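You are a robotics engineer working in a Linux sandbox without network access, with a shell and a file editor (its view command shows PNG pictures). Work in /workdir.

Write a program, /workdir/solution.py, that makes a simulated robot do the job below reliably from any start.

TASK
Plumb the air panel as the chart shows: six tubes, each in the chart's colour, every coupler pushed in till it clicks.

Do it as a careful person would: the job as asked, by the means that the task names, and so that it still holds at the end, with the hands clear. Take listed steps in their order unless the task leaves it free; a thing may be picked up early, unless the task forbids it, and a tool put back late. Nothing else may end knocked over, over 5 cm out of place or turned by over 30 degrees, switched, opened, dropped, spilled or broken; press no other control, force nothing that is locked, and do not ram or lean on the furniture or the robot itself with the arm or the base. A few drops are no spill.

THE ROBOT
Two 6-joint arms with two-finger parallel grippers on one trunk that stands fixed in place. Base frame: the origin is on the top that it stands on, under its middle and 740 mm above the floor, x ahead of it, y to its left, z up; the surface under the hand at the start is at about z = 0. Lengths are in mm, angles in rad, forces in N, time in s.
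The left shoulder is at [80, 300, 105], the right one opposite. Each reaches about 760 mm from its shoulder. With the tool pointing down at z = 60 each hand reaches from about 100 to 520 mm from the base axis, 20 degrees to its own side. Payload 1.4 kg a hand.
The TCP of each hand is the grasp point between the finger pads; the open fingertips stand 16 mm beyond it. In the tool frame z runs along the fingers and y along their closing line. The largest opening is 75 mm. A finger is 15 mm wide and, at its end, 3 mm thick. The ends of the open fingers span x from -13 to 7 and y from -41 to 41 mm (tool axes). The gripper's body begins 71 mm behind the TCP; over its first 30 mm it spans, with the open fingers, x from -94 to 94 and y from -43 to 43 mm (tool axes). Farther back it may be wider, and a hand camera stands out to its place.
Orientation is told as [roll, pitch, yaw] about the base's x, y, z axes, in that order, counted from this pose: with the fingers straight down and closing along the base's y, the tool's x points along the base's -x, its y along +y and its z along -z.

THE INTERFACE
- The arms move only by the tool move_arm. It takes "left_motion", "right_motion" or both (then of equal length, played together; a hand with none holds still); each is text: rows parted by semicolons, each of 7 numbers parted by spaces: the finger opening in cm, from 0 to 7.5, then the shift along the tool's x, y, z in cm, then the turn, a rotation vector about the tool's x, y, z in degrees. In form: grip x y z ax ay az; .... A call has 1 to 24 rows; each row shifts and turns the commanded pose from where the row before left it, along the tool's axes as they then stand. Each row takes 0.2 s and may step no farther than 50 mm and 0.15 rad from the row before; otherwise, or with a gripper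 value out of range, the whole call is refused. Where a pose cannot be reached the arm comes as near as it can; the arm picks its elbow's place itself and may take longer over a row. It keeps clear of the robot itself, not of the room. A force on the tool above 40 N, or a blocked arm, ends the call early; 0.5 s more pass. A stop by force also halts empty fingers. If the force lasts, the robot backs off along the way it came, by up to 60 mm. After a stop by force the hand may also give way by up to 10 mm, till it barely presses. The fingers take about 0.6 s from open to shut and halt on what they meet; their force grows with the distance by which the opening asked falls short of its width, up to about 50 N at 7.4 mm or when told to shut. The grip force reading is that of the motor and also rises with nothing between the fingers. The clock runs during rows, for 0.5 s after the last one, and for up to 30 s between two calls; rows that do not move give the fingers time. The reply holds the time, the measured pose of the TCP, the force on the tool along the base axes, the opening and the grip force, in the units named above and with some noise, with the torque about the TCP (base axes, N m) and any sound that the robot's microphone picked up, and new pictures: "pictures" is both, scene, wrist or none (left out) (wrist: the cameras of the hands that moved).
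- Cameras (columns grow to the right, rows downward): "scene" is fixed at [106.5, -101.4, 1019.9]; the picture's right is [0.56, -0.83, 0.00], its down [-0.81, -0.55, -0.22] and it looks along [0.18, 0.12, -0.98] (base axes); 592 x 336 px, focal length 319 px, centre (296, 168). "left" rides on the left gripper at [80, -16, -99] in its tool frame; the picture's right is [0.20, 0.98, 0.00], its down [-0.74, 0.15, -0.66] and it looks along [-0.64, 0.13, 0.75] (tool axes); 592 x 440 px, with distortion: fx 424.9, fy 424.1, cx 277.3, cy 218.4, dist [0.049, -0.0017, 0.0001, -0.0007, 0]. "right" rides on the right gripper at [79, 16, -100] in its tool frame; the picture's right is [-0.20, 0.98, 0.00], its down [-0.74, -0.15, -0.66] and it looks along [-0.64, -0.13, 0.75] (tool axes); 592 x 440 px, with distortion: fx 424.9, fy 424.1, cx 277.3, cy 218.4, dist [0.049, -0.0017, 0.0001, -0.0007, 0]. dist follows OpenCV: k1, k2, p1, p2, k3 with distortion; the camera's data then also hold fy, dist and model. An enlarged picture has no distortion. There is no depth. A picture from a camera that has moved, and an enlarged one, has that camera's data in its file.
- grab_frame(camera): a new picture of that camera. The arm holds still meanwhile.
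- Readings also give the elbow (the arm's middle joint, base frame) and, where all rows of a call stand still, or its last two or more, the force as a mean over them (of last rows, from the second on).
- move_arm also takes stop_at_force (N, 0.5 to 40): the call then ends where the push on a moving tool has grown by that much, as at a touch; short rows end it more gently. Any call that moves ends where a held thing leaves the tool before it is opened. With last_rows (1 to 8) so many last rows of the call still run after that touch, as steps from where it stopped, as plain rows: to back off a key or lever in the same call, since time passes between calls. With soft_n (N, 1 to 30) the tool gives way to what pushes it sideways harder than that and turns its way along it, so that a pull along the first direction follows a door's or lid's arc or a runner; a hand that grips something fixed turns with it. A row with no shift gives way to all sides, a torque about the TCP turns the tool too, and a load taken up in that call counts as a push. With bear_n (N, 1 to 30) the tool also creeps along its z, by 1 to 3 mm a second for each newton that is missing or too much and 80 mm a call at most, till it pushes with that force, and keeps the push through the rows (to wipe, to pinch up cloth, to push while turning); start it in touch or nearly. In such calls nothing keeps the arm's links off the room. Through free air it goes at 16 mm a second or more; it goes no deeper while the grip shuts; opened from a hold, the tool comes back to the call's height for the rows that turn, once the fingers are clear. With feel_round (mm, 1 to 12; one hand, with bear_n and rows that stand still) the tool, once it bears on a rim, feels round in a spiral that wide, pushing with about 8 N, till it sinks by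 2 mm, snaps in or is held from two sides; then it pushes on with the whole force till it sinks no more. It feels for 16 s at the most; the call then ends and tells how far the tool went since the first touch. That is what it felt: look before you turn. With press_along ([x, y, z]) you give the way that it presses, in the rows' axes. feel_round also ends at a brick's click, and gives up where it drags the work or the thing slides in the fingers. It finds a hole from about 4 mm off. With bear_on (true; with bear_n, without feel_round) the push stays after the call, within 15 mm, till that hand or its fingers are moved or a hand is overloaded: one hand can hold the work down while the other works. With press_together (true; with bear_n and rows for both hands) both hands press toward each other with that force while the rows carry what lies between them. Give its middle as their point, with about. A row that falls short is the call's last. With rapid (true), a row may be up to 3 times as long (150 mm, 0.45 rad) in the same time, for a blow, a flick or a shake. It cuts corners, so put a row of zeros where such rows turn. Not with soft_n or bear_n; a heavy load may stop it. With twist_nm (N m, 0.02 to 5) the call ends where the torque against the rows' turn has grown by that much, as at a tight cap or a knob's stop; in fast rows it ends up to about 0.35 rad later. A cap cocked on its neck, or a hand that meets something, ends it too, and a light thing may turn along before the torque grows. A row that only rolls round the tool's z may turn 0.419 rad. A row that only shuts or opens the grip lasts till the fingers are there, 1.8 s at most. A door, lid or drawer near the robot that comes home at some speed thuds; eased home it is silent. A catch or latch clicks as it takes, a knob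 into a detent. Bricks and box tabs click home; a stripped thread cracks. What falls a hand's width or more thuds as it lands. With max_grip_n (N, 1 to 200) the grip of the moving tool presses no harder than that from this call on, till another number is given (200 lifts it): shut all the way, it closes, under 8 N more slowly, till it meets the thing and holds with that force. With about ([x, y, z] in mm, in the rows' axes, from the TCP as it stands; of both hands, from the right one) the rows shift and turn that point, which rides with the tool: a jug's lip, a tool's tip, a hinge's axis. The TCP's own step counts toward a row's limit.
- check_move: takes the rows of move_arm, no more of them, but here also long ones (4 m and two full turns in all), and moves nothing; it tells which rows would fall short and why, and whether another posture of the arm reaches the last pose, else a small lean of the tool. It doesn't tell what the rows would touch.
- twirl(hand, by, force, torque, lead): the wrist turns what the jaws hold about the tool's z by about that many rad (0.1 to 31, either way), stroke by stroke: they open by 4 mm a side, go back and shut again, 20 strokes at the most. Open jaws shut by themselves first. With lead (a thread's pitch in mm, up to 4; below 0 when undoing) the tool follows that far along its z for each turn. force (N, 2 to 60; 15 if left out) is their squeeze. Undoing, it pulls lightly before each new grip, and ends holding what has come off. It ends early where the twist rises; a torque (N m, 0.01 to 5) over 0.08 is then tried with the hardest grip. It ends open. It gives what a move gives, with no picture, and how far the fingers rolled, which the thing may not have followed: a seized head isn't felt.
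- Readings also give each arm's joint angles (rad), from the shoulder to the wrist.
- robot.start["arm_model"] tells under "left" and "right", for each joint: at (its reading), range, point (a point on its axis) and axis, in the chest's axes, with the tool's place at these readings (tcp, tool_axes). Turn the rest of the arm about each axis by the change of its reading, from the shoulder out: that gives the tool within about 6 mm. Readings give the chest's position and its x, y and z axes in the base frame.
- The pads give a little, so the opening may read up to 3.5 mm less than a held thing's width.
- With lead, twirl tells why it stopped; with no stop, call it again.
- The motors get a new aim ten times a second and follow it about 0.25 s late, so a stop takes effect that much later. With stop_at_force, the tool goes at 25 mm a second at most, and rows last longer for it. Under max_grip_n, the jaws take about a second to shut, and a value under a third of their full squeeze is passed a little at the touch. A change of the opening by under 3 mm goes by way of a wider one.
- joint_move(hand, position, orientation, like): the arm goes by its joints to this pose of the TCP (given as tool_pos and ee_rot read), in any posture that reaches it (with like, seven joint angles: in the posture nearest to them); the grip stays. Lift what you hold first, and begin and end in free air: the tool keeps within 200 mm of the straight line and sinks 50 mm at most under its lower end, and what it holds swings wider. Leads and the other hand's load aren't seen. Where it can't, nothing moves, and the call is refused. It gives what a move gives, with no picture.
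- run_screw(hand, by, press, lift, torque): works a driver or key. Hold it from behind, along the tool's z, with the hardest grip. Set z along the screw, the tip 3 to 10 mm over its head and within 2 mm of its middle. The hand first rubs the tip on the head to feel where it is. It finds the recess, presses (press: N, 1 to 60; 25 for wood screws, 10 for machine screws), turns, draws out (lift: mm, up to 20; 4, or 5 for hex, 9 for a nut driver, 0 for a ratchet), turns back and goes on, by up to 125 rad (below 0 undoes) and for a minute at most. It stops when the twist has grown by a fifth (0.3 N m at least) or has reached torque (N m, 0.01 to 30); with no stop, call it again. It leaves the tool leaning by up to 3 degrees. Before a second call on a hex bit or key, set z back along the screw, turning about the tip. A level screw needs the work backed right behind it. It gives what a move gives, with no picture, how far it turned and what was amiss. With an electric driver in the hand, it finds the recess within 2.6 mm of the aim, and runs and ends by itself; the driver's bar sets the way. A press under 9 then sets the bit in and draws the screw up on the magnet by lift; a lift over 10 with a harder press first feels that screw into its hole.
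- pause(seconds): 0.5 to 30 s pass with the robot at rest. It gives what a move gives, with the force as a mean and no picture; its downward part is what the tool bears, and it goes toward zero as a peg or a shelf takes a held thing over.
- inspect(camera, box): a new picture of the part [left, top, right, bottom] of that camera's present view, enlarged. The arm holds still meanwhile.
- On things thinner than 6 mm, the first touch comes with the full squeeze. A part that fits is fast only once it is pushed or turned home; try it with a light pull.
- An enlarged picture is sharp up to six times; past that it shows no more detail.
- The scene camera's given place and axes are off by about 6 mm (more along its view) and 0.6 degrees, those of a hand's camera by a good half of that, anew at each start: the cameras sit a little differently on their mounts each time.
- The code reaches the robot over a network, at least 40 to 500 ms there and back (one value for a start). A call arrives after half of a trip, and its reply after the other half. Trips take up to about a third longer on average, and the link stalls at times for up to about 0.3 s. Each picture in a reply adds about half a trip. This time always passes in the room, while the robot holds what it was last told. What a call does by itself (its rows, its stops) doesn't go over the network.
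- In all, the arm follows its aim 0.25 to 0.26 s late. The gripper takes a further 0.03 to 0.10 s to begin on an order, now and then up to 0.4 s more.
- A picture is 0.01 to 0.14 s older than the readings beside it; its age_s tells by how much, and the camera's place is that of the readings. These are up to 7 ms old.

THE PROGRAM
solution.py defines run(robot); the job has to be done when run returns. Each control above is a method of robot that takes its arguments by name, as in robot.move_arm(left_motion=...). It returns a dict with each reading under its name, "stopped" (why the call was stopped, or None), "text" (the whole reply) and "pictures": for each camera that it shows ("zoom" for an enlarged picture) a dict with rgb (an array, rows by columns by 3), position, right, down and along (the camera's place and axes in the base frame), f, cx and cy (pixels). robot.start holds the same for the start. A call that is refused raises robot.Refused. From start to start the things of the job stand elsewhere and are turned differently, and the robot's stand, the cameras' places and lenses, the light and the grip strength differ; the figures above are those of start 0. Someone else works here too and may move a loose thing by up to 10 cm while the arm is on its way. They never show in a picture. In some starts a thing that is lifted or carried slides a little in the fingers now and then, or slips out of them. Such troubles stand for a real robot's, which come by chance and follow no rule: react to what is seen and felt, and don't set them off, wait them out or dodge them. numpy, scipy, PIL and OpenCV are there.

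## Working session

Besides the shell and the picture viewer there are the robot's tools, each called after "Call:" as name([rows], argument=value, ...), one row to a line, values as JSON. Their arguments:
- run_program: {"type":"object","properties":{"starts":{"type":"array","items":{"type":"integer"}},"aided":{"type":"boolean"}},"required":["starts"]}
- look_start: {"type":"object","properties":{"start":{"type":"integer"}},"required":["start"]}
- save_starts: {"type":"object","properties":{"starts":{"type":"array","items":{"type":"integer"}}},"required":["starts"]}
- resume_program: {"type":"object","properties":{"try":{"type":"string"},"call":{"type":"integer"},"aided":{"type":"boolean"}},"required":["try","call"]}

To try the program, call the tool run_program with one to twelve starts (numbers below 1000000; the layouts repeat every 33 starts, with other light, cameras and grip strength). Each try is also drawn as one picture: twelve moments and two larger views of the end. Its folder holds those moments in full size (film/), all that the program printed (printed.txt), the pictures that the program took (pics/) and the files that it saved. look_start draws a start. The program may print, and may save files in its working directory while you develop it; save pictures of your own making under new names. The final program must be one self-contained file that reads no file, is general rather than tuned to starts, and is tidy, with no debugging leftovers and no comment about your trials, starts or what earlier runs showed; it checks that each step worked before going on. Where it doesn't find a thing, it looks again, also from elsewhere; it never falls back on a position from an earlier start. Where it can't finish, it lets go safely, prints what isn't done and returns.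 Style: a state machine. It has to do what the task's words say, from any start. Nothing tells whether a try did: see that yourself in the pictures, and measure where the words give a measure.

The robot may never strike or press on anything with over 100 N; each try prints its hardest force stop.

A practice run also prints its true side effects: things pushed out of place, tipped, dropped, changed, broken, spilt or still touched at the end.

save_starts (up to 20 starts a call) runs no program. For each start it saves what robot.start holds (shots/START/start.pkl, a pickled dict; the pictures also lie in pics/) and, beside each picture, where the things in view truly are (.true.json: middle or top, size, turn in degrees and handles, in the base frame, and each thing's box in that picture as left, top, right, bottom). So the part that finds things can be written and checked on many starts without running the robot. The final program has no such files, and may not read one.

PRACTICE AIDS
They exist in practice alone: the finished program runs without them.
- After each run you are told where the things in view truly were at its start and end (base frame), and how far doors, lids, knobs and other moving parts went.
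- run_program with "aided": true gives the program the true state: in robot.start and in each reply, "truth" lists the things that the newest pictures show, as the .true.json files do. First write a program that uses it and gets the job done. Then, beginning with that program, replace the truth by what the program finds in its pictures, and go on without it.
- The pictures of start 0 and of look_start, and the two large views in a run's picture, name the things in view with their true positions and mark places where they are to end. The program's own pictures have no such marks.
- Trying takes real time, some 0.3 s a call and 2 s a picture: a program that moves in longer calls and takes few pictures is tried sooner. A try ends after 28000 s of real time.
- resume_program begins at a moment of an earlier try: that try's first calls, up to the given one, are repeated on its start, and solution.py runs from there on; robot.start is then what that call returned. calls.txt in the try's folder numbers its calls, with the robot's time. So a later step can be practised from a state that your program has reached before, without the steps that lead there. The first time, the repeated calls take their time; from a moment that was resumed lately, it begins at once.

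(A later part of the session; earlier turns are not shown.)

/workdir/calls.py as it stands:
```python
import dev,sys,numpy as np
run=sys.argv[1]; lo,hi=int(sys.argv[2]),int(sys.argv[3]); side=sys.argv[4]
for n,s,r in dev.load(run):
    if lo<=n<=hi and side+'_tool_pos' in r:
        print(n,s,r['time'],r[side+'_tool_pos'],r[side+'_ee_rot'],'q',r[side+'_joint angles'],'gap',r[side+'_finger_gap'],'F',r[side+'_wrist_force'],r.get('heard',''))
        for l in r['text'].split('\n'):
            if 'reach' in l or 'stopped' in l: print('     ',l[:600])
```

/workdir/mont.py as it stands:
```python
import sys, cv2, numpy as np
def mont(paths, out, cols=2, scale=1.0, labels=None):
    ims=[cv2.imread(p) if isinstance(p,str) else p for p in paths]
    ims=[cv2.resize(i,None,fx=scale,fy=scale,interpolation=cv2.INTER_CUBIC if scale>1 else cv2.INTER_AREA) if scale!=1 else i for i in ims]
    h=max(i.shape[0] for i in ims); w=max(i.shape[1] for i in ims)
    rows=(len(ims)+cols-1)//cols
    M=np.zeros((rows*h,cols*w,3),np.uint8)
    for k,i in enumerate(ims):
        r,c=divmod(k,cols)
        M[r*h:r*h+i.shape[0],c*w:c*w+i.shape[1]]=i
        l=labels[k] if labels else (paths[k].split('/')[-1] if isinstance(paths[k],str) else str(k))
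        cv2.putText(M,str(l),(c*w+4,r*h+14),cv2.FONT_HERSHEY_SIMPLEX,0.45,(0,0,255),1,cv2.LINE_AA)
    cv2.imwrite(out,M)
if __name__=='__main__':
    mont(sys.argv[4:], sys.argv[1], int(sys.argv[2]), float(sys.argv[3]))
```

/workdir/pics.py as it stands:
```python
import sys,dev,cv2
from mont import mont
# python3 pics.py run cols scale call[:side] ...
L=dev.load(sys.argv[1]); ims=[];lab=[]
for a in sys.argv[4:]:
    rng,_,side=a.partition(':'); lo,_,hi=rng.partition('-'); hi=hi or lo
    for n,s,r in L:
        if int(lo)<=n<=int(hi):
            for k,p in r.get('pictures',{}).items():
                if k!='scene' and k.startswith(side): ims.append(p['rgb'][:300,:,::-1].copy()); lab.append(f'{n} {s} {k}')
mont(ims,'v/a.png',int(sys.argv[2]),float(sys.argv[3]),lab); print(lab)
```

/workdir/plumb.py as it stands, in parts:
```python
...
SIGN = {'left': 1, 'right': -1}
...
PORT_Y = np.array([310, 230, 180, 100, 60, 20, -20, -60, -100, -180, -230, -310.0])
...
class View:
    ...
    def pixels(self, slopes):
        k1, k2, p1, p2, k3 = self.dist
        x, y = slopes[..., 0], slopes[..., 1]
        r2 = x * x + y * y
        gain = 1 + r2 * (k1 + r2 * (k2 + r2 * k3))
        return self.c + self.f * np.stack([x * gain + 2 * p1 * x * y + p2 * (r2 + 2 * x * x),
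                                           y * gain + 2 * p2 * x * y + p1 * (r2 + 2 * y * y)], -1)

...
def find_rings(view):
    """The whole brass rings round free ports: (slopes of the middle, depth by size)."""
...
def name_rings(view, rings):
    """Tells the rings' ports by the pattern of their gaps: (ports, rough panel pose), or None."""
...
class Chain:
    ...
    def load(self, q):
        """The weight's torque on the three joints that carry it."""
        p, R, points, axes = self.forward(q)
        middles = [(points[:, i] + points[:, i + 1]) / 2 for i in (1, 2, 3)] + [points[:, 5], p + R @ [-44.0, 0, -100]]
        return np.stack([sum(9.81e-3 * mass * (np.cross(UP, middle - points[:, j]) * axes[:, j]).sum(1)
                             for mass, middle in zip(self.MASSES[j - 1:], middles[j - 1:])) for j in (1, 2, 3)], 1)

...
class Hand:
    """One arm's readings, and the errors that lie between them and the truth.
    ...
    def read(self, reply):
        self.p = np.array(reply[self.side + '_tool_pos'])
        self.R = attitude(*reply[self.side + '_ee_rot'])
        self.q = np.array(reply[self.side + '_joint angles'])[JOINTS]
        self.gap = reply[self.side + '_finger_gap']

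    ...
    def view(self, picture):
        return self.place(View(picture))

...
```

```bash
cd /workdir && sed -n 800,1200p plumb.py; cat dev.py; cat wrap.py
```

```text
        return [c for view in views for colour in colours for c in find_couplers(view, colour, self.on_table)
                if c.score > 0.25 and self.is_loose(view, c)]

    def mismatch(self, tube, ends):
        """How unlikely couplers are to be this tube's: far from its ports, or not side by side as an unused tube's lie."""
        middle = port_places(self.panel)[list(tube.ports), 1].mean()
        cost = sum((end.place[1] - middle) ** 2 for end in ends) / 2000
        if len(ends) == 2:
            apart, askew = np.linalg.norm(ends[0].place - ends[1].place), wrap(ends[0].heading - ends[1].heading)
            cost += min(2 * abs(apart - 63) + 60 * abs(askew), 25)
        return cost

    def take_stock(self, sightings):
        """Gives each loose coupler its tube, and tells whether all were seen well."""
        self.loose, self.fresh = [], True
        for colour in range(3):
            tubes = [tube for tube in CHART if tube.colour == colour]
            first, second = (len(self.open_ports(tube)) for tube in tubes)
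            found = distinct([c for c in sightings if c.colour == colour])[:first + second]
            shares = [(ends, [c for c in found if c not in ends])
                      for count in range(max(len(found) - second, 0), first + 1) for ends in combinations(found, count)]
            for tube, ends in zip(tubes, min(shares, key=lambda share: sum(map(self.mismatch, tubes, share)))):
                for end in ends:
                    end.tube = tube
            self.loose += found
        print('stock', ' '.join('%s%s%d,%d/%d(%.2f,%.2f)' % (COLOURS[c.colour][2], c.tube.side[0], *c.place, np.degrees(c.heading), c.score, c.clutter) for c in sorted(self.loose, key=lambda c: -c.place[1])))
        return sum(c.score > 0.55 for c in self.loose) + len(self.plugged) == 12

    def ends_of(self, tube):
        """A tube's loose couplers, from left to right as seen along them."""
        ends = [c for c in self.loose if c.tube == tube]
        left = sum((c.pose[1][:2, 1] for c in ends), np.array([0, 0.5]))
        return sorted(ends, key=lambda c: -c.place @ left)

    def tube_height(self, colour, places):
        """How high a tube of this colour would be at these places: plugged ones hang from their ports."""
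        z = np.full(len(places), 9.0)
        for tube in CHART:
            if tube.colour == colour and len(self.open_ports(tube)) < 2:
                left, right = port_places(self.panel)[list(tube.ports), 1]
                under = (places[:, 1] < left + 40) & (places[:, 1] > right - 40)
                z[under] = np.interp(self.panel[0] - places[under, 0], [40, 90, 160], [PORT_Z, 32, 9])
        return z

    def take_on(self, port, coupler):
        """Sets the next piece of work."""
        self.port, self.target, self.berth, self.landing, self.slid = port, coupler, (0, 0), 0.0, 0.0
        self.fresh = self.checked = False
        self.tries[port] += 1

    def pick_grip(self):
        """Sets the best hand and grip for the chosen coupler, and tells whether there is any."""
        hands = sorted(self.hands.values(), key=lambda hand: hand.side != self.target.tube.side)
        for grips in (WORK_GRIPS[:3], WORK_GRIPS[3:], SHIFT_GRIPS):
            for hand, other in (hands, hands[::-1]):
                for grip in grips:
                    if self.within_reach(hand, *self.grip_pose(grip)):
                        self.park([other])
                        if self.can_work_at(hand, *self.grip_pose(grip)):
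                            self.hand, self.grip = hand, grip
                            return True
        return False

    def hover(self, aside):
        """Looks at the chosen coupler from close by: the view and what may be that coupler."""
        hand, target, (p, R) = self.hand, self.target, self.grip_pose(self.grip)
        p = at_height(p + turn((target.heading + self.grip[1]) * UP) @ [60 * self.grip[0], aside, 0], TRAVEL_Z - 6)
        if aside and not self.can_work_at(hand, p, R):
            return None, []
        self.go(*self.way_to(hand, p, R), pictures='wrist')
        view = hand.view(self.picture(hand))
        others = [c.place for c in self.loose if c.colour == target.colour and c is not target]

        def wanted(places):
            keep = self.on_table(places) & (np.linalg.norm(places - target.place, axis=1) < 90)
            return keep & np.all([np.linalg.norm(places - other, axis=1) > 14 for other in others], 0)

        found = find_couplers(view, target.colour, wanted) + [fit_lying(view, target.colour, target.place, [target.heading])]
        return view, [c for c in found if c and wanted(c.place[None])[0] and self.is_loose(view, c)]

    # ---- the held coupler

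    def holds(self):
        return 11 < self.hand.gap < 15

    def grip_pose(self, grip, offset=(0, 0)):
        """The tool's pose that takes the chosen coupler, shifted along and beside it."""
        middle, axes = self.target.pose
        R = axes @ attitude(0, *grip)
        return middle + axes @ [GRIP_STATION, 0, -3.5] + turn(self.target.heading * UP) @ [*offset, 0] - R @ FINGER_TIP, R

    def tool_pose(self, middle, axes):
        """The tool's pose that gives the held coupler this pose."""
        R = axes @ self.held[1].T
        return middle - R @ self.held[0], R

    def at_port(self, depth, offset=(0, 0), dip=0.0):
        """The tool's pose that puts the nipple's tip this deep into the port."""
        facing = turn(self.panel[2] * UP)
        axes = facing @ turn([0, dip, 0])
        return self.tool_pose(port_places(self.panel)[self.port] + facing @ [depth, *offset] - axes @ NIPPLE_TIP, axes)

    def tip_at_port(self):
        """The nipple's tip from the port's mouth: inward, sideways, upward."""
        p, R = self.hand.pose()
        tip = p + R @ (self.held[0] + self.held[1] @ NIPPLE_TIP)
        return (tip - port_places(self.panel)[self.port]) @ turn(self.panel[2] * UP)

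    def slide_seen(self, view):
        """How far above its expected place the body's front edge shows between the fingers, against the panel."""
        p, R = self.hand.pose()
        rises = np.arange(-16, 9, 0.5)
        edge = np.array([[(10, y * SIGN[self.hand.side], 7 + rise) for rise in rises] for y in (0.5, 2, 3.5)])
        body = sample(view.paint, view.project(p + (self.held[0] + edge @ self.held[1].T) @ R.T)).sum(2).mean(0)
        step = np.convolve(body, np.r_[-np.ones(6) / 6, 0, np.ones(8) / 8], 'valid')
        self.debug = (view, view.project(p + (self.held[0] + edge @ self.held[1].T) @ R.T), 8 + step.argmax())
        return rises[8 + step.argmax()] if step.max() > 0.35 else 0.0

    def push(self, offset, steps, dip):
        """Presses the coupler along the port's axis by (depth, force) steps; returns what was heard."""
        inward = turn(self.panel[2] * UP) @ [1, 0, -0.2]
        heard = self.go(*[Stop(*self.at_port(depth, offset, dip), 14, force * inward) for depth, force in steps], keep_aim=True)
        print('   push', steps[-1] + ((dip,) if dip else ()), self.tip_at_port().round(1), self.reply[self.hand.side + '_wrist_force'], heard)
        return heard

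    def shake_off(self):
        """Makes sure that the hand is up and its shut fingers are empty; a tube between them drops out as they rise open."""
        hand = self.hand
        for z in (125, 160, 195):
            p, R = hand.pose()
            if hand.gap < 2 and p[2] > TRAVEL_Z - 10:
                return
            print('   shake', hand.gap, p.round())
            upright = turn(turn_of(attitude(0, -0.2, 0) @ R.T) / 3) @ R
            self.go(Stop(p + 3 * UP, R, opening=45, wait=1), Stop(at_height(p, z), upright, 15), Stop(opening=0, wait=1))

    # ---- states

    def survey(self):
        """Finds the panel, and by its rings the errors of both arms and cameras."""
        shots, guesses = [], []
        for count, pose in enumerate(SURVEY_POSES + LOOKOUTS + SPARE_LOOKOUTS, 1):
            shift = np.median(guesses, axis=0)[1] if guesses and count <= len(SURVEY_POSES) else 0
            for hand, picture in self.look_around(pose, np.array([0, shift, 0])):
                view = hand.view(picture)
                rings = find_rings(view)
                named = name_rings(view, rings)
                if named:
                    hand.note(zip(named[0], [xy for xy, _ in rings]))
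                    guesses.append(named[1])
                shots.append((hand, self.reply, view, rings))
            if count >= len(SURVEY_POSES + LOOKOUTS) and all(len(h.sightings) >= 8 for h in self.hands.values()):
                break
        if not guesses:
            print('The panel was not found.')
            return self.finish
        for hand in self.hands.values():
            views = [view for owner, _, view, _ in shots if owner is hand]
            hand.fingers, tip = find_fingers(views)
            hand.tip_slopes = views[0].slopes(tip)
        self.panel = np.median(guesses, axis=0)
        self.recalibrate()
        for hand in self.hands.values():
            hand.sightings = []
        for hand, reply, view, rings in shots:
            hand.read(reply)
            hand.note(match_rings(hand.place(view), rings, self.panel, 15))
        self.recalibrate()
        for hand, reply, view, _ in shots:
            hand.read(reply)
            hand.place(view)
        complete = self.take_stock(self.couplers_in(view for _, _, view, _ in shots[2 * len(SURVEY_POSES):]))
        return self.choose if complete else self.scan

    def scan(self):
        """Looks the table over for the loose couplers, from more places while some are missing."""
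        sightings = []
        for count, pose in enumerate(LOOKOUTS + SPARE_LOOKOUTS, 1):
            sightings += self.couplers_in(hand.view(picture) for hand, picture in self.look_around(pose))
            if count >= len(LOOKOUTS) and self.take_stock(sightings):
                break
        return self.choose

    def check_ports(self):
        """Looks at the panel from above. An empty port is open again; a coupler that is not home is taken anew."""
        origin, facing = at_height(self.panel, 0), turn(self.panel[2] * UP)
        views = [hand.view(picture) for pose in PORT_LOOKOUTS for hand, picture in self.look_around(pose, origin)]
        self.checked, self.doubt, hanging = True, False, []
        for tube in CHART:
            for port, mouth in zip(tube.ports, port_places(self.panel)[list(tube.ports)]):
                depth = depth_in_port(views, tube.colour, mouth, facing)
                print('   port', PORTS[port], depth and round(depth, 1))
                if depth is not None and depth < (0 if port in self.reseated else SEATED_DEPTH):
                    self.plugged.discard(port)
                if depth is not None and depth > -2 and port not in self.plugged and self.tries[port] < MOST_TRIES:
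                    place = mouth + facing @ ([depth, 0, 0] - NIPPLE_TIP)
                    hanging.append((port, Coupler(tube.colour, place[:2], self.panel[2], raised=PORT_Z - 8, tube=tube)))
        if not hanging:
            return self.scan if len(self.plugged) < 12 else self.finish
        self.take_on(*hanging[0])
        self.reseated.add(self.port)
        self.hand, self.grip = self.hands[self.target.tube.side], WORK_GRIPS[0]
        self.park([other for other in self.hands.values() if other is not self.hand])
        p, R = self.grip_pose(self.grip)
        self.go(*self.way_to(self.hand, at_height(p, TRAVEL_Z + 10), R))
        return self.grasp

    def choose(self):
        """Picks the next coupler and its port. A begun tube comes first, then the inner ones, so that finished loops
        cover few loose couplers."""
        if self.reply['time'] > MOST_SECONDS:
            return self.finish
        if self.doubt:
            return self.check_ports
        options = []
        for tube in CHART:
            ports, ends = self.open_ports(tube), self.ends_of(tube)
            ys = port_places(self.panel)[ports, 1]
            if len(ends) < len(ports):
                ports = [ports[np.abs(ys - end.place[1]).argmin()] for end in ends]
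            for i, (coupler, port) in enumerate(zip(ends, ports)):
                cost = 7 * tube.layer + 3 * self.tries[port] + 20 * max(max(c.clutter for c in ends) - 0.08, 0) + 8 * len(ys)
                if len(ends) == 2:      # the first end should draw the loop open, but not taut
                    cost += abs((ys[i] - ends[1 - i].place[1]) * (1 - 2 * i) - 180) / 300
                if self.tries[port] < MOST_TRIES:
                    options.append((cost + 4 * (coupler.score < 0.5), port, coupler))
        if options:
            self.take_on(*min(options, key=lambda option: option[0])[1:])
            return self.approach
        return self.finish if self.checked and self.fresh else self.check_ports

    def approach(self):
        """Looks at the coupler again, from the sides if something hides it, until it lies where it is expected."""
        target = self.target
        if not self.pick_grip():
            return self.choose
        for _ in range(4):
            hand = self.hand
            view, found = self.hover(0)
            for aside in (45, -45):
                if all(c.score < 0.6 for c in found):
                    found += self.hover(aside * SIGN[hand.side])[1]
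            if not found:
                break
            seen = max(found, key=lambda c: c.score - np.linalg.norm(c.place - target.place) / 100
                       - abs(wrap(c.heading - target.heading)) / 10)
            shifted = np.linalg.norm(seen.place - target.place) > 15
            turned = abs(wrap(seen.heading - target.heading)) > 0.3
            target.place, target.heading, target.dip = seen.place, seen.heading, seen.dip * (seen.score > 0.55)
            print('   hover', seen.place.round(1), round(np.degrees(seen.heading), 1), round(seen.score, 2), round(seen.clutter, 2), self.grip, 'dip %d' % np.degrees(seen.dip), hand.side[0] if hand.side != target.tube.side else '')
            if shifted and len(self.open_ports(target.tube)) == 2:
                self.tries[self.port] -= 0.9 * (seen.score > 0.7)       # the tube was moved: that is no failed try
                break
            if not self.pick_grip():
                return self.choose
            if not shifted and not turned and hand is self.hand:
                around = Surroundings(view, target, self.tube_height)
                self.berth = next((berth for berth in around.berths(self.panel[0])[:6] if not any(berth)
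                                   or self.can_work_at(hand, *self.grip_pose(self.grip, berth))), (0, 0))
                self.landing = around.landing(self.berth)
                return self.grasp
        return self.scan

    def grasp(self):
        """Comes down at a free spot with shut fingers, so that no tube gets between them, and pushes its way over
        the coupler; opens, takes it, and draws it out to that spot."""
        hand, (p, R) = self.hand, self.grip_pose(self.grip)
        berth, landing = self.grip_pose(self.grip, self.berth)[0], self.grip_pose(self.grip, (self.landing, 0))[0]
        over = 16 * UP
        sweep = [Stop(landing + over, R, 12)] if any(self.berth) else []
        self.go(Stop(berth + over - 30 * R[:, 2], R), Stop(berth + over, R, 20), *sweep)
        if self.settle(landing + over, R, 2.0, UP) > 8:
            return self.let_go
        slide = [Stop(landing + 2 * UP, R, 10), Stop(p + 2 * UP, R, 12)] if self.landing else []
        flip = np.pi * round(self.grip[1] / np.pi)
        self.go(Stop(opening=OPENING + 20 * abs(self.grip[1] - flip), wait=1), *slide, Stop(p, R, 10, wait=1), Stop(opening=0, wait=2))
        (p1, R1), (middle, _) = hand.pose(), self.target.pose
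        print('   grip', (*self.berth, round(self.landing)), (p1 - p).round(1), hand.gap)
        self.loose = [c for c in self.loose if c is not self.target]
        if not self.holds():
            return self.let_go
        self.held = (R1.T @ (middle - p1) * [1, 0, 1], attitude(0, self.grip[0], flip).T)
        if middle[2] > PORT_Z / 2:
            return self.insert
        if any(self.berth):
            self.go(Stop(p + 5 * UP, R), Stop(berth + 7 * UP, R, 14))
        return self.carry if self.grip in WORK_GRIPS and self.within_reach(hand, *self.at_port(-15)) else self.lay_down

    def carry(self):
        """Takes the coupler over the other tubes to its port and looks at both."""
        hand = self.hand
        self.go(*self.way_to(hand, *self.at_port(-33), 32), pictures='wrist')
        if not self.holds():
            return self.let_go
        if np.linalg.norm(self.tip_at_port() - [-33, 0, 0]) > 20:
            return self.lay_down
        view = hand.view(self.picture(hand))
        self.slid = self.slide_seen(view)
        print('   held', self.held[0].round(1), 'slid', self.slid)
        hand.note(match_rings(view, find_rings(view), self.panel, 8))
        self.recalibrate()
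        return self.insert

    def insert(self):
        """Feeds the nipple into the port, searching round if it meets the face, and presses and rocks it till it clicks."""
        jams = 0
        for offset in [(0, -self.slid)] * int(abs(self.slid) > 2.5) + list(SEARCH):
            self.go(Stop(*self.at_port(-7, offset), 15))
            self.settle(*self.at_port(-7, offset), 1.5, np.array([1.0, 0, 0]))
            print('   before', self.tip_at_port().round(1))
            for steps, dip in PUSHES:
                heard = self.push(offset, steps, dip)
                if not self.holds():
                    self.doubt = True
                    return self.let_go
                if 'snap' in heard:
                    self.seat = self.at_port(NIPPLE_LENGTH, offset, dip)
                    return self.release
                if self.reply['stopped'] or self.tip_at_port()[0] < 7:
                    break
            jams += self.tip_at_port()[0] > 11
            self.go(Stop(*self.at_port(8, offset), 10), Stop(*self.at_port(-10, offset), 10), keep_aim=True)
            if jams == 2:
                break
        return self.lay_down

    def release(self):
        """Eases the push off, opens and rises clear."""
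        p, R = self.seat
        self.go(Stop(p, R, wait=1), Stop(opening=OPENING, wait=1), Stop(at_height(p - [8, 0, 0], TRAVEL_Z + 10), R, 20),
                Stop(opening=0, wait=1), keep_aim=True)
        self.plugged.add(self.port)
        print('plugged', PORTS[self.port])
        self.shake_off()
        return self.choose

    def lay_down(self):
        """Lays the held coupler before its port, turned toward it as far as the arm allows, to be taken anew."""
        hand, port = self.hand, port_places(self.panel)[self.port]
        spots = [port[:2] + (x, y) for x in (-115, -140) for y in (0, -30, 30)]
        spots.sort(key=lambda spot: -min([np.linalg.norm(spot - c.place) for c in self.loose] + [50]))
        axis = hand.pose()[1] @ self.held[1][:, 0]
        for share in (0, 0.25, 0.5, 0.75, 1):
            for spot in [*spots[:3], np.minimum(self.target.place, [port[0] - 90, np.inf])]:
                middle, axes = lying(*spot, share * np.arctan2(axis[1], axis[0]))
                p, R = self.tool_pose(middle + UP, axes)
                if self.can_work_at(hand, p, R):
                    self.go(*self.way_to(hand, p + 12 * UP, R, 30), Stop(p, R, 8))
                    return self.let_go
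        return self.let_go

    def let_go(self):
        """Opens the fingers and rises clear."""
        hand = self.hand
        p, R = hand.pose()
        self.go(Stop(p + UP, R, opening=max(OPENING, hand.gap + 8), wait=2), Stop(at_height(p, max(p[2], TRAVEL_Z + 10)), R, 20),
                Stop(opening=0, wait=1))
        self.shake_off()
        return self.check_ports if self.doubt else self.scan

    def finish(self):
        """Takes the hands back and tells what is not done."""
        self.park(self.hands.values())
        for tube in CHART:
            for port in self.open_ports(tube):
                print(f'Not done: the {COLOURS[tube.colour]} tube is not plugged into {PORTS[port]}.')


def run(robot):
    state = Job(robot).survey
    while state:
        state = state()
import pickle,sys,time,copy,numpy as np,cv2
import plumb
np.set_printoptions(precision=2,suppress=True,linewidth=250,legacy='1.25')
LIMIT=[600]
class Spy:
    def __init__(s,robot): s.r=robot; s.start=robot.start; s.Refused=robot.Refused; s.n=0; s.t=0; s.log=[(0,'start',robot.start)]; s.state=''; s.truth=[]
    def __getattr__(s,k):
        f=getattr(s.r,k)
        def g(**a):
            if s.t>LIMIT[0]: raise SystemExit('time cap')
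            r=f(**a); s.n+=1; s.t=r.get('time',s.t); s.log.append((s.n,s.state,r))
            if r.get('truth') and r['pictures']: s.truth=r['truth']
            for l in r['text'].split('\n'):
                if not l.startswith(('time','left_','right_','chest','left joints','right joints','taken','heard: snap','stops so far','every row')) and 'times; it' not in l and l.strip(): print('   >> call',s.n,l[:250])
            return r
        return g
def drive(robot,hook=None,job=None,state=None,n0=0):
    spy=Spy(robot); spy.n=n0
    if job is None: job=plumb.Job(spy); state=job.survey
    else: job.robot=spy; state=getattr(job,state)
    real=sys.stdout; sys.stdout=open('log.txt','w',buffering=1)
    saves={}; t0=time.process_time()
    try:
        while state:
            spy.state=state.__name__
            if spy.state in ('choose','approach','grasp','carry','insert','scan','check_ports'):
                d={k:v for k,v in job.__dict__.items() if k not in ('robot','reply','debug')}; saves[spy.n,spy.state]=pickle.dumps(d)
            print('[%d t=%.0f] %s'%(spy.n,job.reply['time'],spy.state), plumb.PORTS[job.port] if spy.state=='approach' else '')
            name=spy.state; state=state()
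            if name=='survey' and job.panel is not None:
                print('panel',job.panel)
                for h in job.hands.values(): print(h.side,len(h.sightings),np.degrees(h.error[:9]),h.error[9:12],'rms %.2f'%np.std(h.misfit(h.error,job.panel)[15:]))
            if name=='carry' and getattr(job,'debug',None):
                v,uv,k=job.debug; im=v.rgb[90:260,190:380,::-1]; im=cv2.resize((255*(im/255.)**.7).astype(np.uint8),None,fx=2,fy=2,interpolation=cv2.INTER_CUBIC)
                for i,c in ((0,(255,0,0)),(-1,(255,0,0)),(32,(0,0,255)),(k,(0,255,0))): cv2.polylines(im,[(((uv[:,i]-[190,90])*2-.5)*16).astype(np.int32)],False,c,1,cv2.LINE_AA,4)
                cv2.imwrite('held_%03d.png'%spy.n,im); job.debug=None
            if name in ('approach','carry') and spy.truth and job.target is not None:
                ref=np.r_[job.target.place,7] if name=='approach' else job.hand.pose()[0]
                T=[t for t in spy.truth if t['name']==plumb.COLOURS[job.target.colour]+' coupler']
                if T: t=min(T,key=lambda t:np.linalg.norm(t['centre']-ref)); print('   T',t['centre'],t['yaw']+90,t['tilt'])
            if hook and hook(job,name): break
    finally:
        for f in (sys.stdout,real): print('RESULT plugged',len(job.plugged),'tries',job.tries,'calls',spy.n,'t',job.reply['time'],'cpu %.0f'%(time.process_time()-t0),file=f)
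        sys.stdout=real
        pickle.dump(saves,open('saves.pkl','wb'))
        for _,_,r in spy.log:
            for p in r.get('pictures',{}).values(): p['rgb']=cv2.imencode('.png',p['rgb'])[1]
        pickle.dump(spy.log,open('log.pkl','wb'))
def restore(robot,run,call,state):
    job=plumb.Job.__new__(plumb.Job); job.__dict__.update(pickle.loads(pickle.load(open(f'/workdir/runs/{run}/saves.pkl','rb'))[call,state])); job.reply=robot.start; job.robot=robot
    return job
def load(run):
    L=pickle.load(open(f'/workdir/runs/{run}/log.pkl','rb'))
    for _,_,r in L:
        for p in r.get('pictures',{}).values(): p['rgb']=cv2.imdecode(p['rgb'],1)
    return L
import sys; sys.path.insert(0,'/workdir')
import dev
def run(robot): dev.drive(robot)
```

```bash
cd /workdir && cat > a_.py <<'E'
import dev,plumb,numpy as np
from plumb import *
L=dev.load('023_start74')
start=L[0][2]
hands={s:Hand(start,s) for s in SIGN}
for n,st,r in L[1:25]:
    if st!='survey': break
    for s,h in hands.items():
        if s not in r['pictures']: continue
        h.read(r)
        v=h.view(r['pictures'][s]); rings=find_rings(v)
        P=v.pos+np.array([np.r_[xy,1]*d for xy,d in rings]).reshape(-1,3)@v.axes.T
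        print(n,s,h.p.round(),len(rings),name_rings(v,rings),P[np.argsort(P[:,1])].round().tolist())
E
python3 a_.py; ls runs/023_start74; python3 brief.py 023_start85 023_start69 023_start72 | head -150
```

```text
1 left [330. 300. 130.] 3 None [[469.0, 110.0, 55.0], [468.0, 163.0, 55.0], [466.0, 247.0, 56.0]]
1 right [ 328. -299.  130.] 5 None [[444.0, -372.0, 39.0], [453.0, -241.0, 37.0], [462.0, -156.0, 34.0], [467.0, -112.0, 32.0], [471.0, -68.0, 31.0]]
2 left [365. 280.  86.] 1 None [[457.0, 246.0, 58.0]]
2 right [ 366. -280.   85.] 3 None [[442.0, -368.0, 40.0], [450.0, -239.0, 40.0], [456.0, -158.0, 40.0]]
3 left [366. 188.  85.] 1 None [[453.0, 158.0, 57.0]]
3 right [ 366. -190.   84.] 5 ([11, 10, 9, 8, 7], array([447.44, -58.55,   0.  ])) [[441.0, -368.0, 39.0], [443.0, -288.0, 41.0], [446.0, -238.0, 42.0], [452.0, -159.0, 42.0], [455.0, -119.0, 43.0]]
4 left [302. 112. 109.] 5 None [[449.0, -69.0, 75.0], [448.0, -28.0, 72.0], [446.0, 14.0, 69.0], [448.0, 145.0, 57.0], [448.0, 225.0, 50.0]]
4 right [ 300. -228.  111.] 8 ([3, 4, 5, 6, 7, 8, 9, 10], array([460.15, -54.46,   0.  ])) [[443.0, -291.0, 40.0], [446.0, -241.0, 41.0], [455.0, -160.0, 40.0], [459.0, -118.0, 39.0], [463.0, -75.0, 39.0], [462.0, -36.0, 41.0], [473.0, 14.0, 38.0], [479.0, 61.0, 37.0]]
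5 left [228. 130. 136.] 2 None [[458.0, -119.0, 62.0], [451.0, 225.0, 37.0]]
5 right [ 229. -132.  134.] 3 None [[445.0, -247.0, 38.0], [470.0, 46.0, 30.0], [467.0, 124.0, 35.0]]
6 left [220. 201. 134.] 1 None [[460.0, 101.0, 57.0]]
6 right [ 220. -198.  136.] 4 None [[441.0, -377.0, 40.0], [461.0, -124.0, 34.0], [464.0, -82.0, 33.0], [467.0, -40.0, 32.0]]
7 left [225. 346. 135.] 1 None [[466.0, 254.0, 52.0]]
7 right [ 225. -348.  136.] 2 None [[458.0, -245.0, 31.0], [466.0, -161.0, 27.0]]
8 left [298. 389. 129.] 1 None [[466.0, 256.0, 42.0]]
8 right [ 299. -387.  129.] 2 None [[456.0, -294.0, 32.0], [460.0, -242.0, 30.0]]
9 left [301. 262. 130.] 1 None [[467.0, 161.0, 47.0]]
9 right [ 300. -262.  131.] 3 None [[443.0, -376.0, 40.0], [460.0, -163.0, 32.0], [463.0, -121.0, 31.0]]
10 left [302. 126. 131.] 3 None [[458.0, -26.0, 52.0], [458.0, 15.0, 49.0], [456.0, 233.0, 35.0]]
10 right [ 299. -131.  127.] 5 ([3, 4, 5, 9, 10], array([454.18, -60.04,   0.  ])) [[441.0, -294.0, 39.0], [445.0, -244.0, 38.0], [458.0, -40.0, 35.0], [460.0, 2.0, 35.0], [467.0, 46.0, 31.0]]
11 left [298. 127. 130.] 2 None [[453.0, 144.0, 40.0], [453.0, 226.0, 34.0]]
11 right [ 301. -124.  132.] 2 None [[445.0, -161.0, 38.0], [449.0, -120.0, 36.0]]
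12 left [190. 172. 125.] 0 None []
12 right [ 190. -171.  126.] 2 None [[445.0, -299.0, 38.0], [470.0, 44.0, 31.0]]
13 left [188. 330. 124.] 1 None [[462.0, 256.0, 55.0]]
13 right [ 191. -330.  126.] 1 None [[451.0, -250.0, 34.0]]
calls.txt
film
film.png
held_043.png
held_052.png
log.pkl
log.txt
pics
printed.txt
saves.pkl
solution.py
===== 023_start85
[0 t=0] survey stock al294,349/30 al325,294/28 ul336,247/3 ul338,184/3 ll318,86/-2 ur397,27/1 ll315,19/-1 ur393,-34/-2 lr374,-132/0 lr374,-196/0 ar405,-303/-2 ar401,-366/-3
[46 t=96] 2A H394,26/42(0.61,0.31) H395,25/43 G(14,21,0) z7.9 g0.0
[58 t=111] let_go
[59 t=114] scan stock al294,349/33 al326,294/31 ul337,246/3 ul340,183/2 ur396,25/45(0.77,0.10) lr374,-130/0 lr373,-194/1 ar403,-303/-5 ar399,-365/-7
[62 t=122] 2A H395,25/46 G(14,21,0) z8. g0.0
[71 t=135] let_go
[72 t=138] scan stock al295,349/33 al326,294/29 ul337,247/3 ul340,182/2 ur397,27/45(0.72,0.00) lr374,-129/0 lr372,-194/1 ar404,-303/-6 ar399,-364/-6
[75 t=146] 2A H395,26/46(0.78,0.15) G(7,21,0) z9. g0.0
[83 t=158] let_go
[84 t=161] scan stock al293,348/33 al325,294/28 ul338,246/3 ul339,183/2 ur398,26/45 lr373,-130/0 lr373,-193/1 ar404,-302/-6 ar399,-365/-7
[87 t=170] 2A H396,27/48(-0.47,0.4) G(7,21,0) z8.6 g0.0
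[96 t=183] let_go
[97 t=186] scan stock al295,349/33 al326,295/29 ul337,247/3 ul340,183/2 ur397,29/46 lr374,-130/0 lr373,-194/1 ar404,-304/-3 ar399,-365/-7
[100 t=194] 2A H394,29/49(0.88,0.1) G(0,21,0) z7.2 g0.0
[109 t=207] let_go
[110 t=211] scan stock al294,349/33 al326,294/31 ul338,248/3 ul340,183/2 ur397,30/47 lr373,-130/0 lr373,-194/1 ar403,-304/-5 ar399,-365/-6
[113 t=218] 2A H396,29/49(0.86,0.1)(-0.47,0.4) G(0,21,0) z8.4 g0.0
[122 t=232] let_go
[123 t=235] scan stock al294,349/34 al325,294/31 ul337,247/3 ul340,183/2 ur397,30/48 lr373,-130/0 lr374,-192/0 ar405,-300/-2 ar398,-365/-6
[176 t=330] 2A H391,16/48(-0.47,0.4) H390,17/48 G(-28,-21,0) z3.9 g12.5 s-2.5 P14:8,-1,0 P19:18,-2,2 snap OK
[192 t=357] P H332,308/73(0.96,0.0)
[195 t=362] scan stock al283,333/64 al332,308/73 ar404,-301/-2 ar397,-365/-6
[245 t=458] check_ports
[247 t=463] finish
===== 023_start69
[0 t=0] survey stock al421,318/-5 al414,254/-4 ul383,153/-20 ul360,93/-21 ll351,37/-13 ll336,-24/-12 ur383,-67/1 ur387,-131/1 lr328,-241/-7 lr319,-306/-9 ar371,-372/11 ar387,-434/12
[37 t=75] 1B H343,-28/-50 H343,-30/-50 G z0.3 g13.0 s1.5 P14:20,1,0 snap OK
[125 t=236] OUT
[131 t=242] scan stock al376,193/39
[143 t=266] check_ports
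[145 t=270] finish
===== 023_start72
[0 t=0] survey stock al348,289/-7 al339,225/-8 ul286,163/5 ul292,100/6 ll309,41/26 ll336,-16/25 ur356,-73/6 lr289,-108/14 ur366,-134/9 lr296,-171/11 ar373,-342/-16 ar354,-403/-17
[60 t=119] END B H303,-174/-24(0.5,0.39) H305,-174/-27(0.73,0.21) G(0,21,0) z3.6 g12.9 s3.0 P14:12,0,-2 P19:17,1,-1 snap OK
[75 t=146] 2B
[81 t=152] scan stock al350,289/-7 al339,226/-7 ul288,163/5 ul294,98/5(0.94,0.12) lr391,-120/25 ar371,-341/-19 ar352,-402/-19
[165 t=308] check_ports
[167 t=312] finish
```

```bash
cd /workdir && cat > a_.py <<'E'
import dev,plumb,numpy as np
from plumb import *
L=dev.load('023_start74')
start=L[0][2]
hands={s:Hand(start,s) for s in SIGN}
n,st,r=L[4]; h=hands['left']; h.read(r); view=h.view(r['pictures']['left']); rings=find_rings(view)
P = view.pos + np.array([np.r_[xy, 1] * depth for xy, depth in rings]) @ view.axes.T
along = np.linalg.svd(P - P.mean(0))[2][0]
spots = (P - P.mean(0)) @ along * np.sign(along[1])
print(P,spots)
options = []
for scale in (0.95, 0.975, 1, 1.025, 1.05):
    for shift in np.arange(-150, 151, 2.0):
        y = P[:, 1].mean() - shift + spots * scale
        ports = np.abs(y[:, None] - PORT_Y).argmin(1)
        options.append((np.sqrt(np.mean((y - PORT_Y[ports]) ** 2)), list(ports),scale,shift))
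options.sort()
seen=[]
for o in options:
    if o[1] not in seen: seen.append(o[1]); print(o)
    if len(seen)>4: break
E
python3 a_.py; ALL=1 python3 brief.py 023_start85 | sed -n 1,3p; grep -n "" runs/023_start85/log.txt | sed -n 1,4p;  python3 calls.py 023_start85 46 60 right; python3 calls.py 023_start85 46 60 left; python3 pics.py 023_start85 3 1 46-58; python3 pics.py 2>&1 | head -3
```

```text
[[448.56 -69.06  75.32]
 [447.71 -27.54  72.06]
 [445.58  14.14  69.33]
 [447.65 144.52  57.3 ]
 [448.3  224.99  50.14]] [-126.9   -85.26  -43.5    87.43  168.22]
(1.385960876578462, [5, 4, 3, 1, 0], 0.975, -86.0)
(1.6849336802126944, [8, 7, 6, 3, 2], 0.95, 38.0)
(11.025410094127494, [7, 6, 5, 2, 1], 1.025, -12.0)
(12.024450876992374, [6, 5, 4, 2, 1], 0.95, -36.0)
(13.20753730196529, [6, 5, 4, 1, 0], 1.05, -62.0)
===== 023_start85
[0 t=0] survey stock al294,349/30 al325,294/28 ul336,247/3 ul338,184/3 ll318,86/-2 ur397,27/1 ll315,19/-1 ur393,-34/-2 lr374,-132/0 lr374,-196/0 ar405,-303/-2 ar401,-366/-3
[10 t=19] SIDE B H319,84/-2 G z0.2 g12.9 s0.0 P14:18,2,1 snap OK
1:[0 t=0] survey 
2:stock al294,349/30(0.99,0.00) al325,294/28(0.95,0.00) ul336,247/3(0.94,0.01) ul338,184/3(0.93,0.00) ll318,86/-2(1.00,0.01) ur397,27/1(0.94,0.01) ll315,19/-1(1.00,0.02) ur393,-34/-2(0.92,0.02) lr374,-132/0(0.98,0.01) lr374,-196/0(0.96,0.01) ar405,-303/-2(0.94,0.00) ar401,-366/-3(0.95,0.00)
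3:panel [434.61   1.45   0.04]
4:left 25 [-1.74 -0.48  0.82  3.04 -0.46 -1.07  0.05  0.14  0.18] [-1.96  1.4  -1.06] rms 0.64
46 release 95.5 [412.9, -189.7, 94.3] [0.042, -0.457, -0.035] q [0.316, 0.129, 0.0, 1.829, 0.737, 1.682, 0.316] gap 0.0 F [1.3, -0.3, -0.5] 
48 approach 97.6 [362.9, 17.3, 82.9] [0.028, -0.394, -0.058] q [0.843, 0.506, 0.0, 1.349, 1.011, 1.857, 0.855] gap 0.0 F [-1.2, -1.9, -0.7] 
50 approach 99.9 [368.2, -33.7, 78.9] [0.026, -0.393, -0.058] q [0.745, 0.372, 0.0, 1.562, 0.908, 1.831, 0.759] gap 0.0 F [2.2, 1.9, 0.8] 
52 approach 102.9 [370.8, -13.1, 79.9] [0.049, -0.445, 0.672] q [0.73, 0.346, 0.0, 1.616, 0.733, 1.546, 0.052] gap 0.0 F [-0.2, -0.5, 0.1] 
55 grasp 106.1 [396.1, 8.9, 36.8] [0.068, -0.486, 0.668] q [0.723, 0.473, 0.0, 1.623, 0.557, 1.529, 0.049] gap 0.0 F [2.1, 4.0, -0.5] 
56 grasp 107.2 [396.6, 6.6, 38.5] [0.056, -0.489, 0.673] q [0.723, 0.466, 0.0, 1.627, 0.56, 1.536, 0.042] gap 0.0 F [0.7, 2.4, -1.6] 
57 grasp 108.2 [395.6, 3.9, 38.5] [0.049, -0.473, 0.675] q [0.721, 0.469, 0.0, 1.616, 0.583, 1.541, 0.04] gap 0.0 F [-0.5, 1.8, -0.7] 
58 grasp 110.6 [395.4, 4.2, 28.1] [0.059, -0.473, 0.668] q [0.719, 0.48, 0.0, 1.644, 0.543, 1.534, 0.045] gap 0.0 F [-5.0, -1.0, 18.3] 
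59 let_go 113.9 [392.0, -3.0, 83.1] [0.017, -0.424, 0.683] q [0.726, 0.452, 0.0, 1.449, 0.817, 1.571, 0.04] gap 0.0 F [0.2, -0.2, -0.8] 
60 scan 115.9 [232.5, -135.3, 136.9] [0.018, 0.025, 0.276] q [0.674, 0.038, 0.0, 1.744, 1.375, 1.545, 0.398] gap 0.0 F [0.4, 0.1, -1.0] 
46 release 95.5 [241.9, 345.8, 136.7] [0.028, -0.077, -0.007] q [-0.19, -0.23, 0.0, 1.972, 1.319, 1.583, -0.195] gap 0.0 F [0.0, 0.0, 0.3] 
48 approach 97.6 [241.9, 345.8, 136.7] [0.028, -0.077, -0.007] q [-0.188, -0.23, 0.0, 1.972, 1.319, 1.583, -0.195] gap 0.0 F [-0.4, 0.7, 0.7] 
50 approach 99.9 [241.9, 345.7, 136.7] [0.028, -0.077, -0.007] q [-0.188, -0.23, 0.0, 1.972, 1.319, 1.583, -0.195] gap 0.0 F [-0.4, 0.4, -0.2] 
52 approach 102.9 [241.9, 345.8, 136.8] [0.028, -0.077, -0.007] q [-0.19, -0.23, 0.0, 1.972, 1.319, 1.583, -0.195] gap 0.0 F [0.0, 0.1, 0.4] 
55 grasp 106.1 [241.9, 345.7, 136.8] [0.028, -0.077, -0.007] q [-0.188, -0.23, 0.0, 1.972, 1.319, 1.583, -0.195] gap 0.0 F [-0.1, -0.1, -0.2] 
56 grasp 107.2 [241.9, 345.8, 136.8] [0.028, -0.077, -0.007] q [-0.188, -0.23, 0.0, 1.972, 1.319, 1.583, -0.195] gap 0.0 F [0.5, -0.4, -0.3] 
57 grasp 108.2 [241.9, 345.8, 136.8] [0.028, -0.077, -0.007] q [-0.19, -0.23, 0.0, 1.972, 1.319, 1.583, -0.195] gap 0.0 F [0.5, -0.5, 0.2] 
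58 grasp 110.6 [241.9, 345.8, 136.8] [0.028, -0.077, -0.007] q [-0.19, -0.23, 0.0, 1.972, 1.319, 1.583, -0.195] gap 0.0 F [-0.4, 0.2, -0.6] 
59 let_go 113.9 [241.9, 345.8, 136.8] [0.028, -0.077, -0.007] q [-0.188, -0.23, 0.0, 1.972, 1.319, 1.583, -0.195] gap 0.0 F [0.6, 0.5, -1.0] 
60 scan 115.9 [237.7, 112.7, 139.4] [-0.031, -0.073, -0.365] q [0.747, 0.028, 0.0, 1.731, 1.304, 1.569, 0.38] gap 0.0 F [-0.9, 1.4, -0.5] 
['48 approach right', '50 approach right', '52 approach right']
Traceback (most recent call last):
  File "/workdir/pics.py", line 4, in <module>
    L=dev.load(sys.argv[1]); ims=[];lab=[]
```

View /workdir/v/a.png

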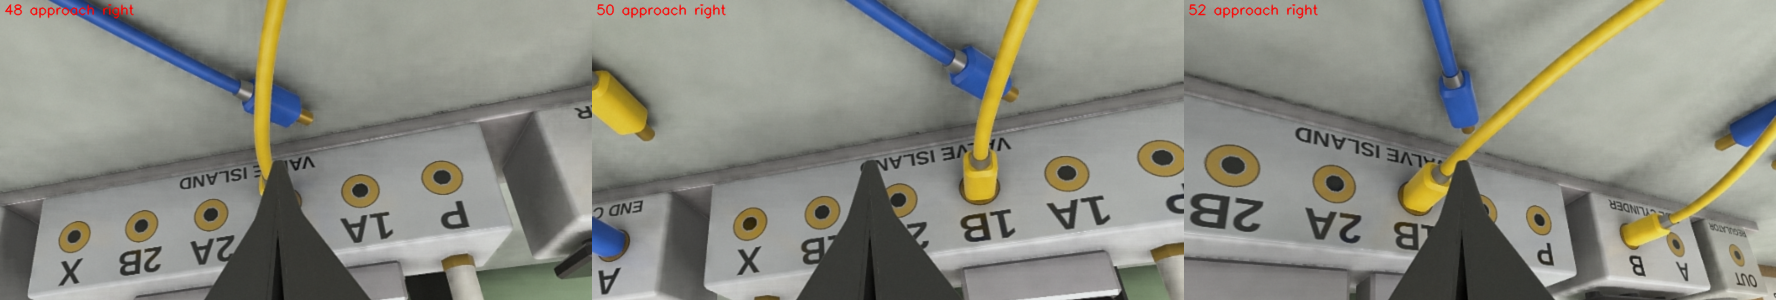

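```bash
cd /workdir && cat pics.py; cat brief.py; cat data.py; cat ed.py; ls; ls shots | head -50
```

```text
import sys,dev,cv2
from mont import mont
# python3 pics.py run cols scale call[:side] ...
L=dev.load(sys.argv[1]); ims=[];lab=[]
for a in sys.argv[4:]:
    rng,_,side=a.partition(':'); lo,_,hi=rng.partition('-'); hi=hi or lo
    for n,s,r in L:
        if int(lo)<=n<=int(hi):
            for k,p in r.get('pictures',{}).items():
                if k!='scene' and k.startswith(side): ims.append(p['rgb'][:300,:,::-1].copy()); lab.append(f'{n} {s} {k}')
mont(ims,'v/a.png',int(sys.argv[2]),float(sys.argv[3]),lab); print(lab)
import sys,re,os
# compact view of a try's log: normal couplers on one line
for run in sys.argv[1:]:
    f=f'runs/{run}/log.txt'
    if not os.path.exists(f): f=f'runs/{run}/printed.txt'
    print('=====',run); out=''
    for l in open(f):
        l=l.rstrip()
        if l.startswith('   T') or l.startswith('   port') or re.match(r'\[.*\] (choose|grasp|carry|insert|release)',l) or l.startswith('   before') or l.startswith('   push (11'): continue
        l=re.sub(r'\s+',' ',l).replace('(-0.47, 0)','').replace('[ ','[').replace(' ]',']')
        m=re.match(r' hover \[(\S+) (\S+)\] (\S+) (\S+) (\S+)(.*)',l)
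        if m: l=' H%d,%d/%d(%s,%s)%s'%(float(m[1]),float(m[2]),float(m[3]),m[4],m[5],re.sub(r' ?dip -?[0-3]\b','',m[6]).replace(' ',''))
        m=re.match(r' push \(12, ([-\d., ]+)\) \[(\S+) (\S+) (\S+)\] \[.*\](.*)',l)
        if m: l=' P%s:%d,%d,%d%s'%(m[1],float(m[2]),float(m[3]),float(m[4]),m[5])
        m=re.match(r' held .* slid (.*)',l)
        if m: l=' s'+m[1]
        m=re.match(r' grip (\(.*\)) \[(\S+) (\S+) (\S+)\] (.*)',l)
        if m: l=' G%s z%s g%s'%(m[1].replace(' ','').replace('(0,0,0)',''),m[4],m[5])
        if l.startswith('plugged'): l=' OK'
        if l.startswith(' >>'): l=l[:150]
        l=l.replace('approach ','')
        out+=l if l.startswith(' ') else '\n'+l
    # drop the plain one-go couplers
    lines=[l for l in out.split('\n') if l and not (os.environ.get('ALL') is None and re.fullmatch(r'\[\d+ t=\d+\] [A-Z12 ]+( H\S+){1,2} G\S* z\S+ g12\.\d s-?[012]\.\d P14:\S+ snap OK',l))]
    lines=[re.sub(r'\(0\.[89]\d,0\.0\d\)|\(1\.0\d,0\.0\d\)','',l) for l in lines if not l.startswith(('panel','left','right','RESULT'))]
    print('\n'.join(lines).replace('\nstock',' stock'))
import dev,pickle,numpy as np,os
from plumb import *
def views(run,states=('approach','scan','check_ports','carry')):
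    """(call,state,side,view,jobdict) with calibrated cameras"""
    L=dev.load(run); S=pickle.load(open(f'/workdir/runs/{run}/saves.pkl','rb')); keys=sorted(S); out=[]
    for n,s,r in L:
        if s in states and r.get('pictures'):
            ks=[k for k in keys if k[0]<n and k[1]==s] or keys[:1]
            d=pickle.loads(S[ks[-1]])
            for side,p in r['pictures'].items():
                if side in d['hands']:
                    h=d['hands'][side]; h.read(r); out.append((n,s,side,h.view(p),d,r.get('truth')))
    return out
class Ed:
    def __init__(s,f='plumb.py'): s.f=f; s.s=open(f).read()
    def rep(s,a,b):
        assert s.s.count(a)==1,(s.s.count(a),a); s.s=s.s.replace(a,b)
    def between(s,a,b,new):
        assert s.s.count(a)==1,(s.s.count(a),a); i=s.s.index(a); j=s.s.index(b,i); s.s=s.s[:i]+new+s.s[j:]
    def save(s): open(s.f,'w').write(s.s)
__pycache__
a_.py
brief.py
calls.py
core.py
data.py
dev.py
ed.py
evaldip.py
evalfit.py
evalports.py
exp.py
fit0.py
fit1.py
lay.py
lib.py
mkports.py
mkset.py
mont.py
pics
pics.py
plumb.py
plumb_v1.py
plumb_v2.py
plumb_v3.py
ports.pkl
runs
see.py
set020.pkl
shots
show.py
solution.py
start0
t0.py
t1.py
t2.py
tips.py
v
vis0.py
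wrap.py
0
1
10
100
101
102
103
104
105
106
107
108
109
11
110
111
112
113
114
115
116
117
118
119
12
13
14
15
16
17
18
19
2
20
21
22
23
24
25
26
27
28
29
3
30
31
32
33
4
40
```

```bash
cd /workdir && cat > a_.py <<'E'
import dev,plumb,numpy as np,cv2
from plumb import *
from mont import mont
L=dev.load('023_start74')
start=L[0][2]
h=Hand(start,'left'); ims=[]
for n in (1,2,3,4,5,6):
    r=L[n][2]; h.read(r); v=h.view(r['pictures']['left']); im=v.rgb[...,::-1].copy()
    for xy,d in find_rings(v): cv2.circle(im,tuple(v.pixels(xy).astype(int)),3,(0,0,255),-1)
    ims.append(im)
mont(ims,'v/a.png',3,1.0,[str(i) for i in range(6)])
E
python3 a_.py
```

```text
(no output)
```

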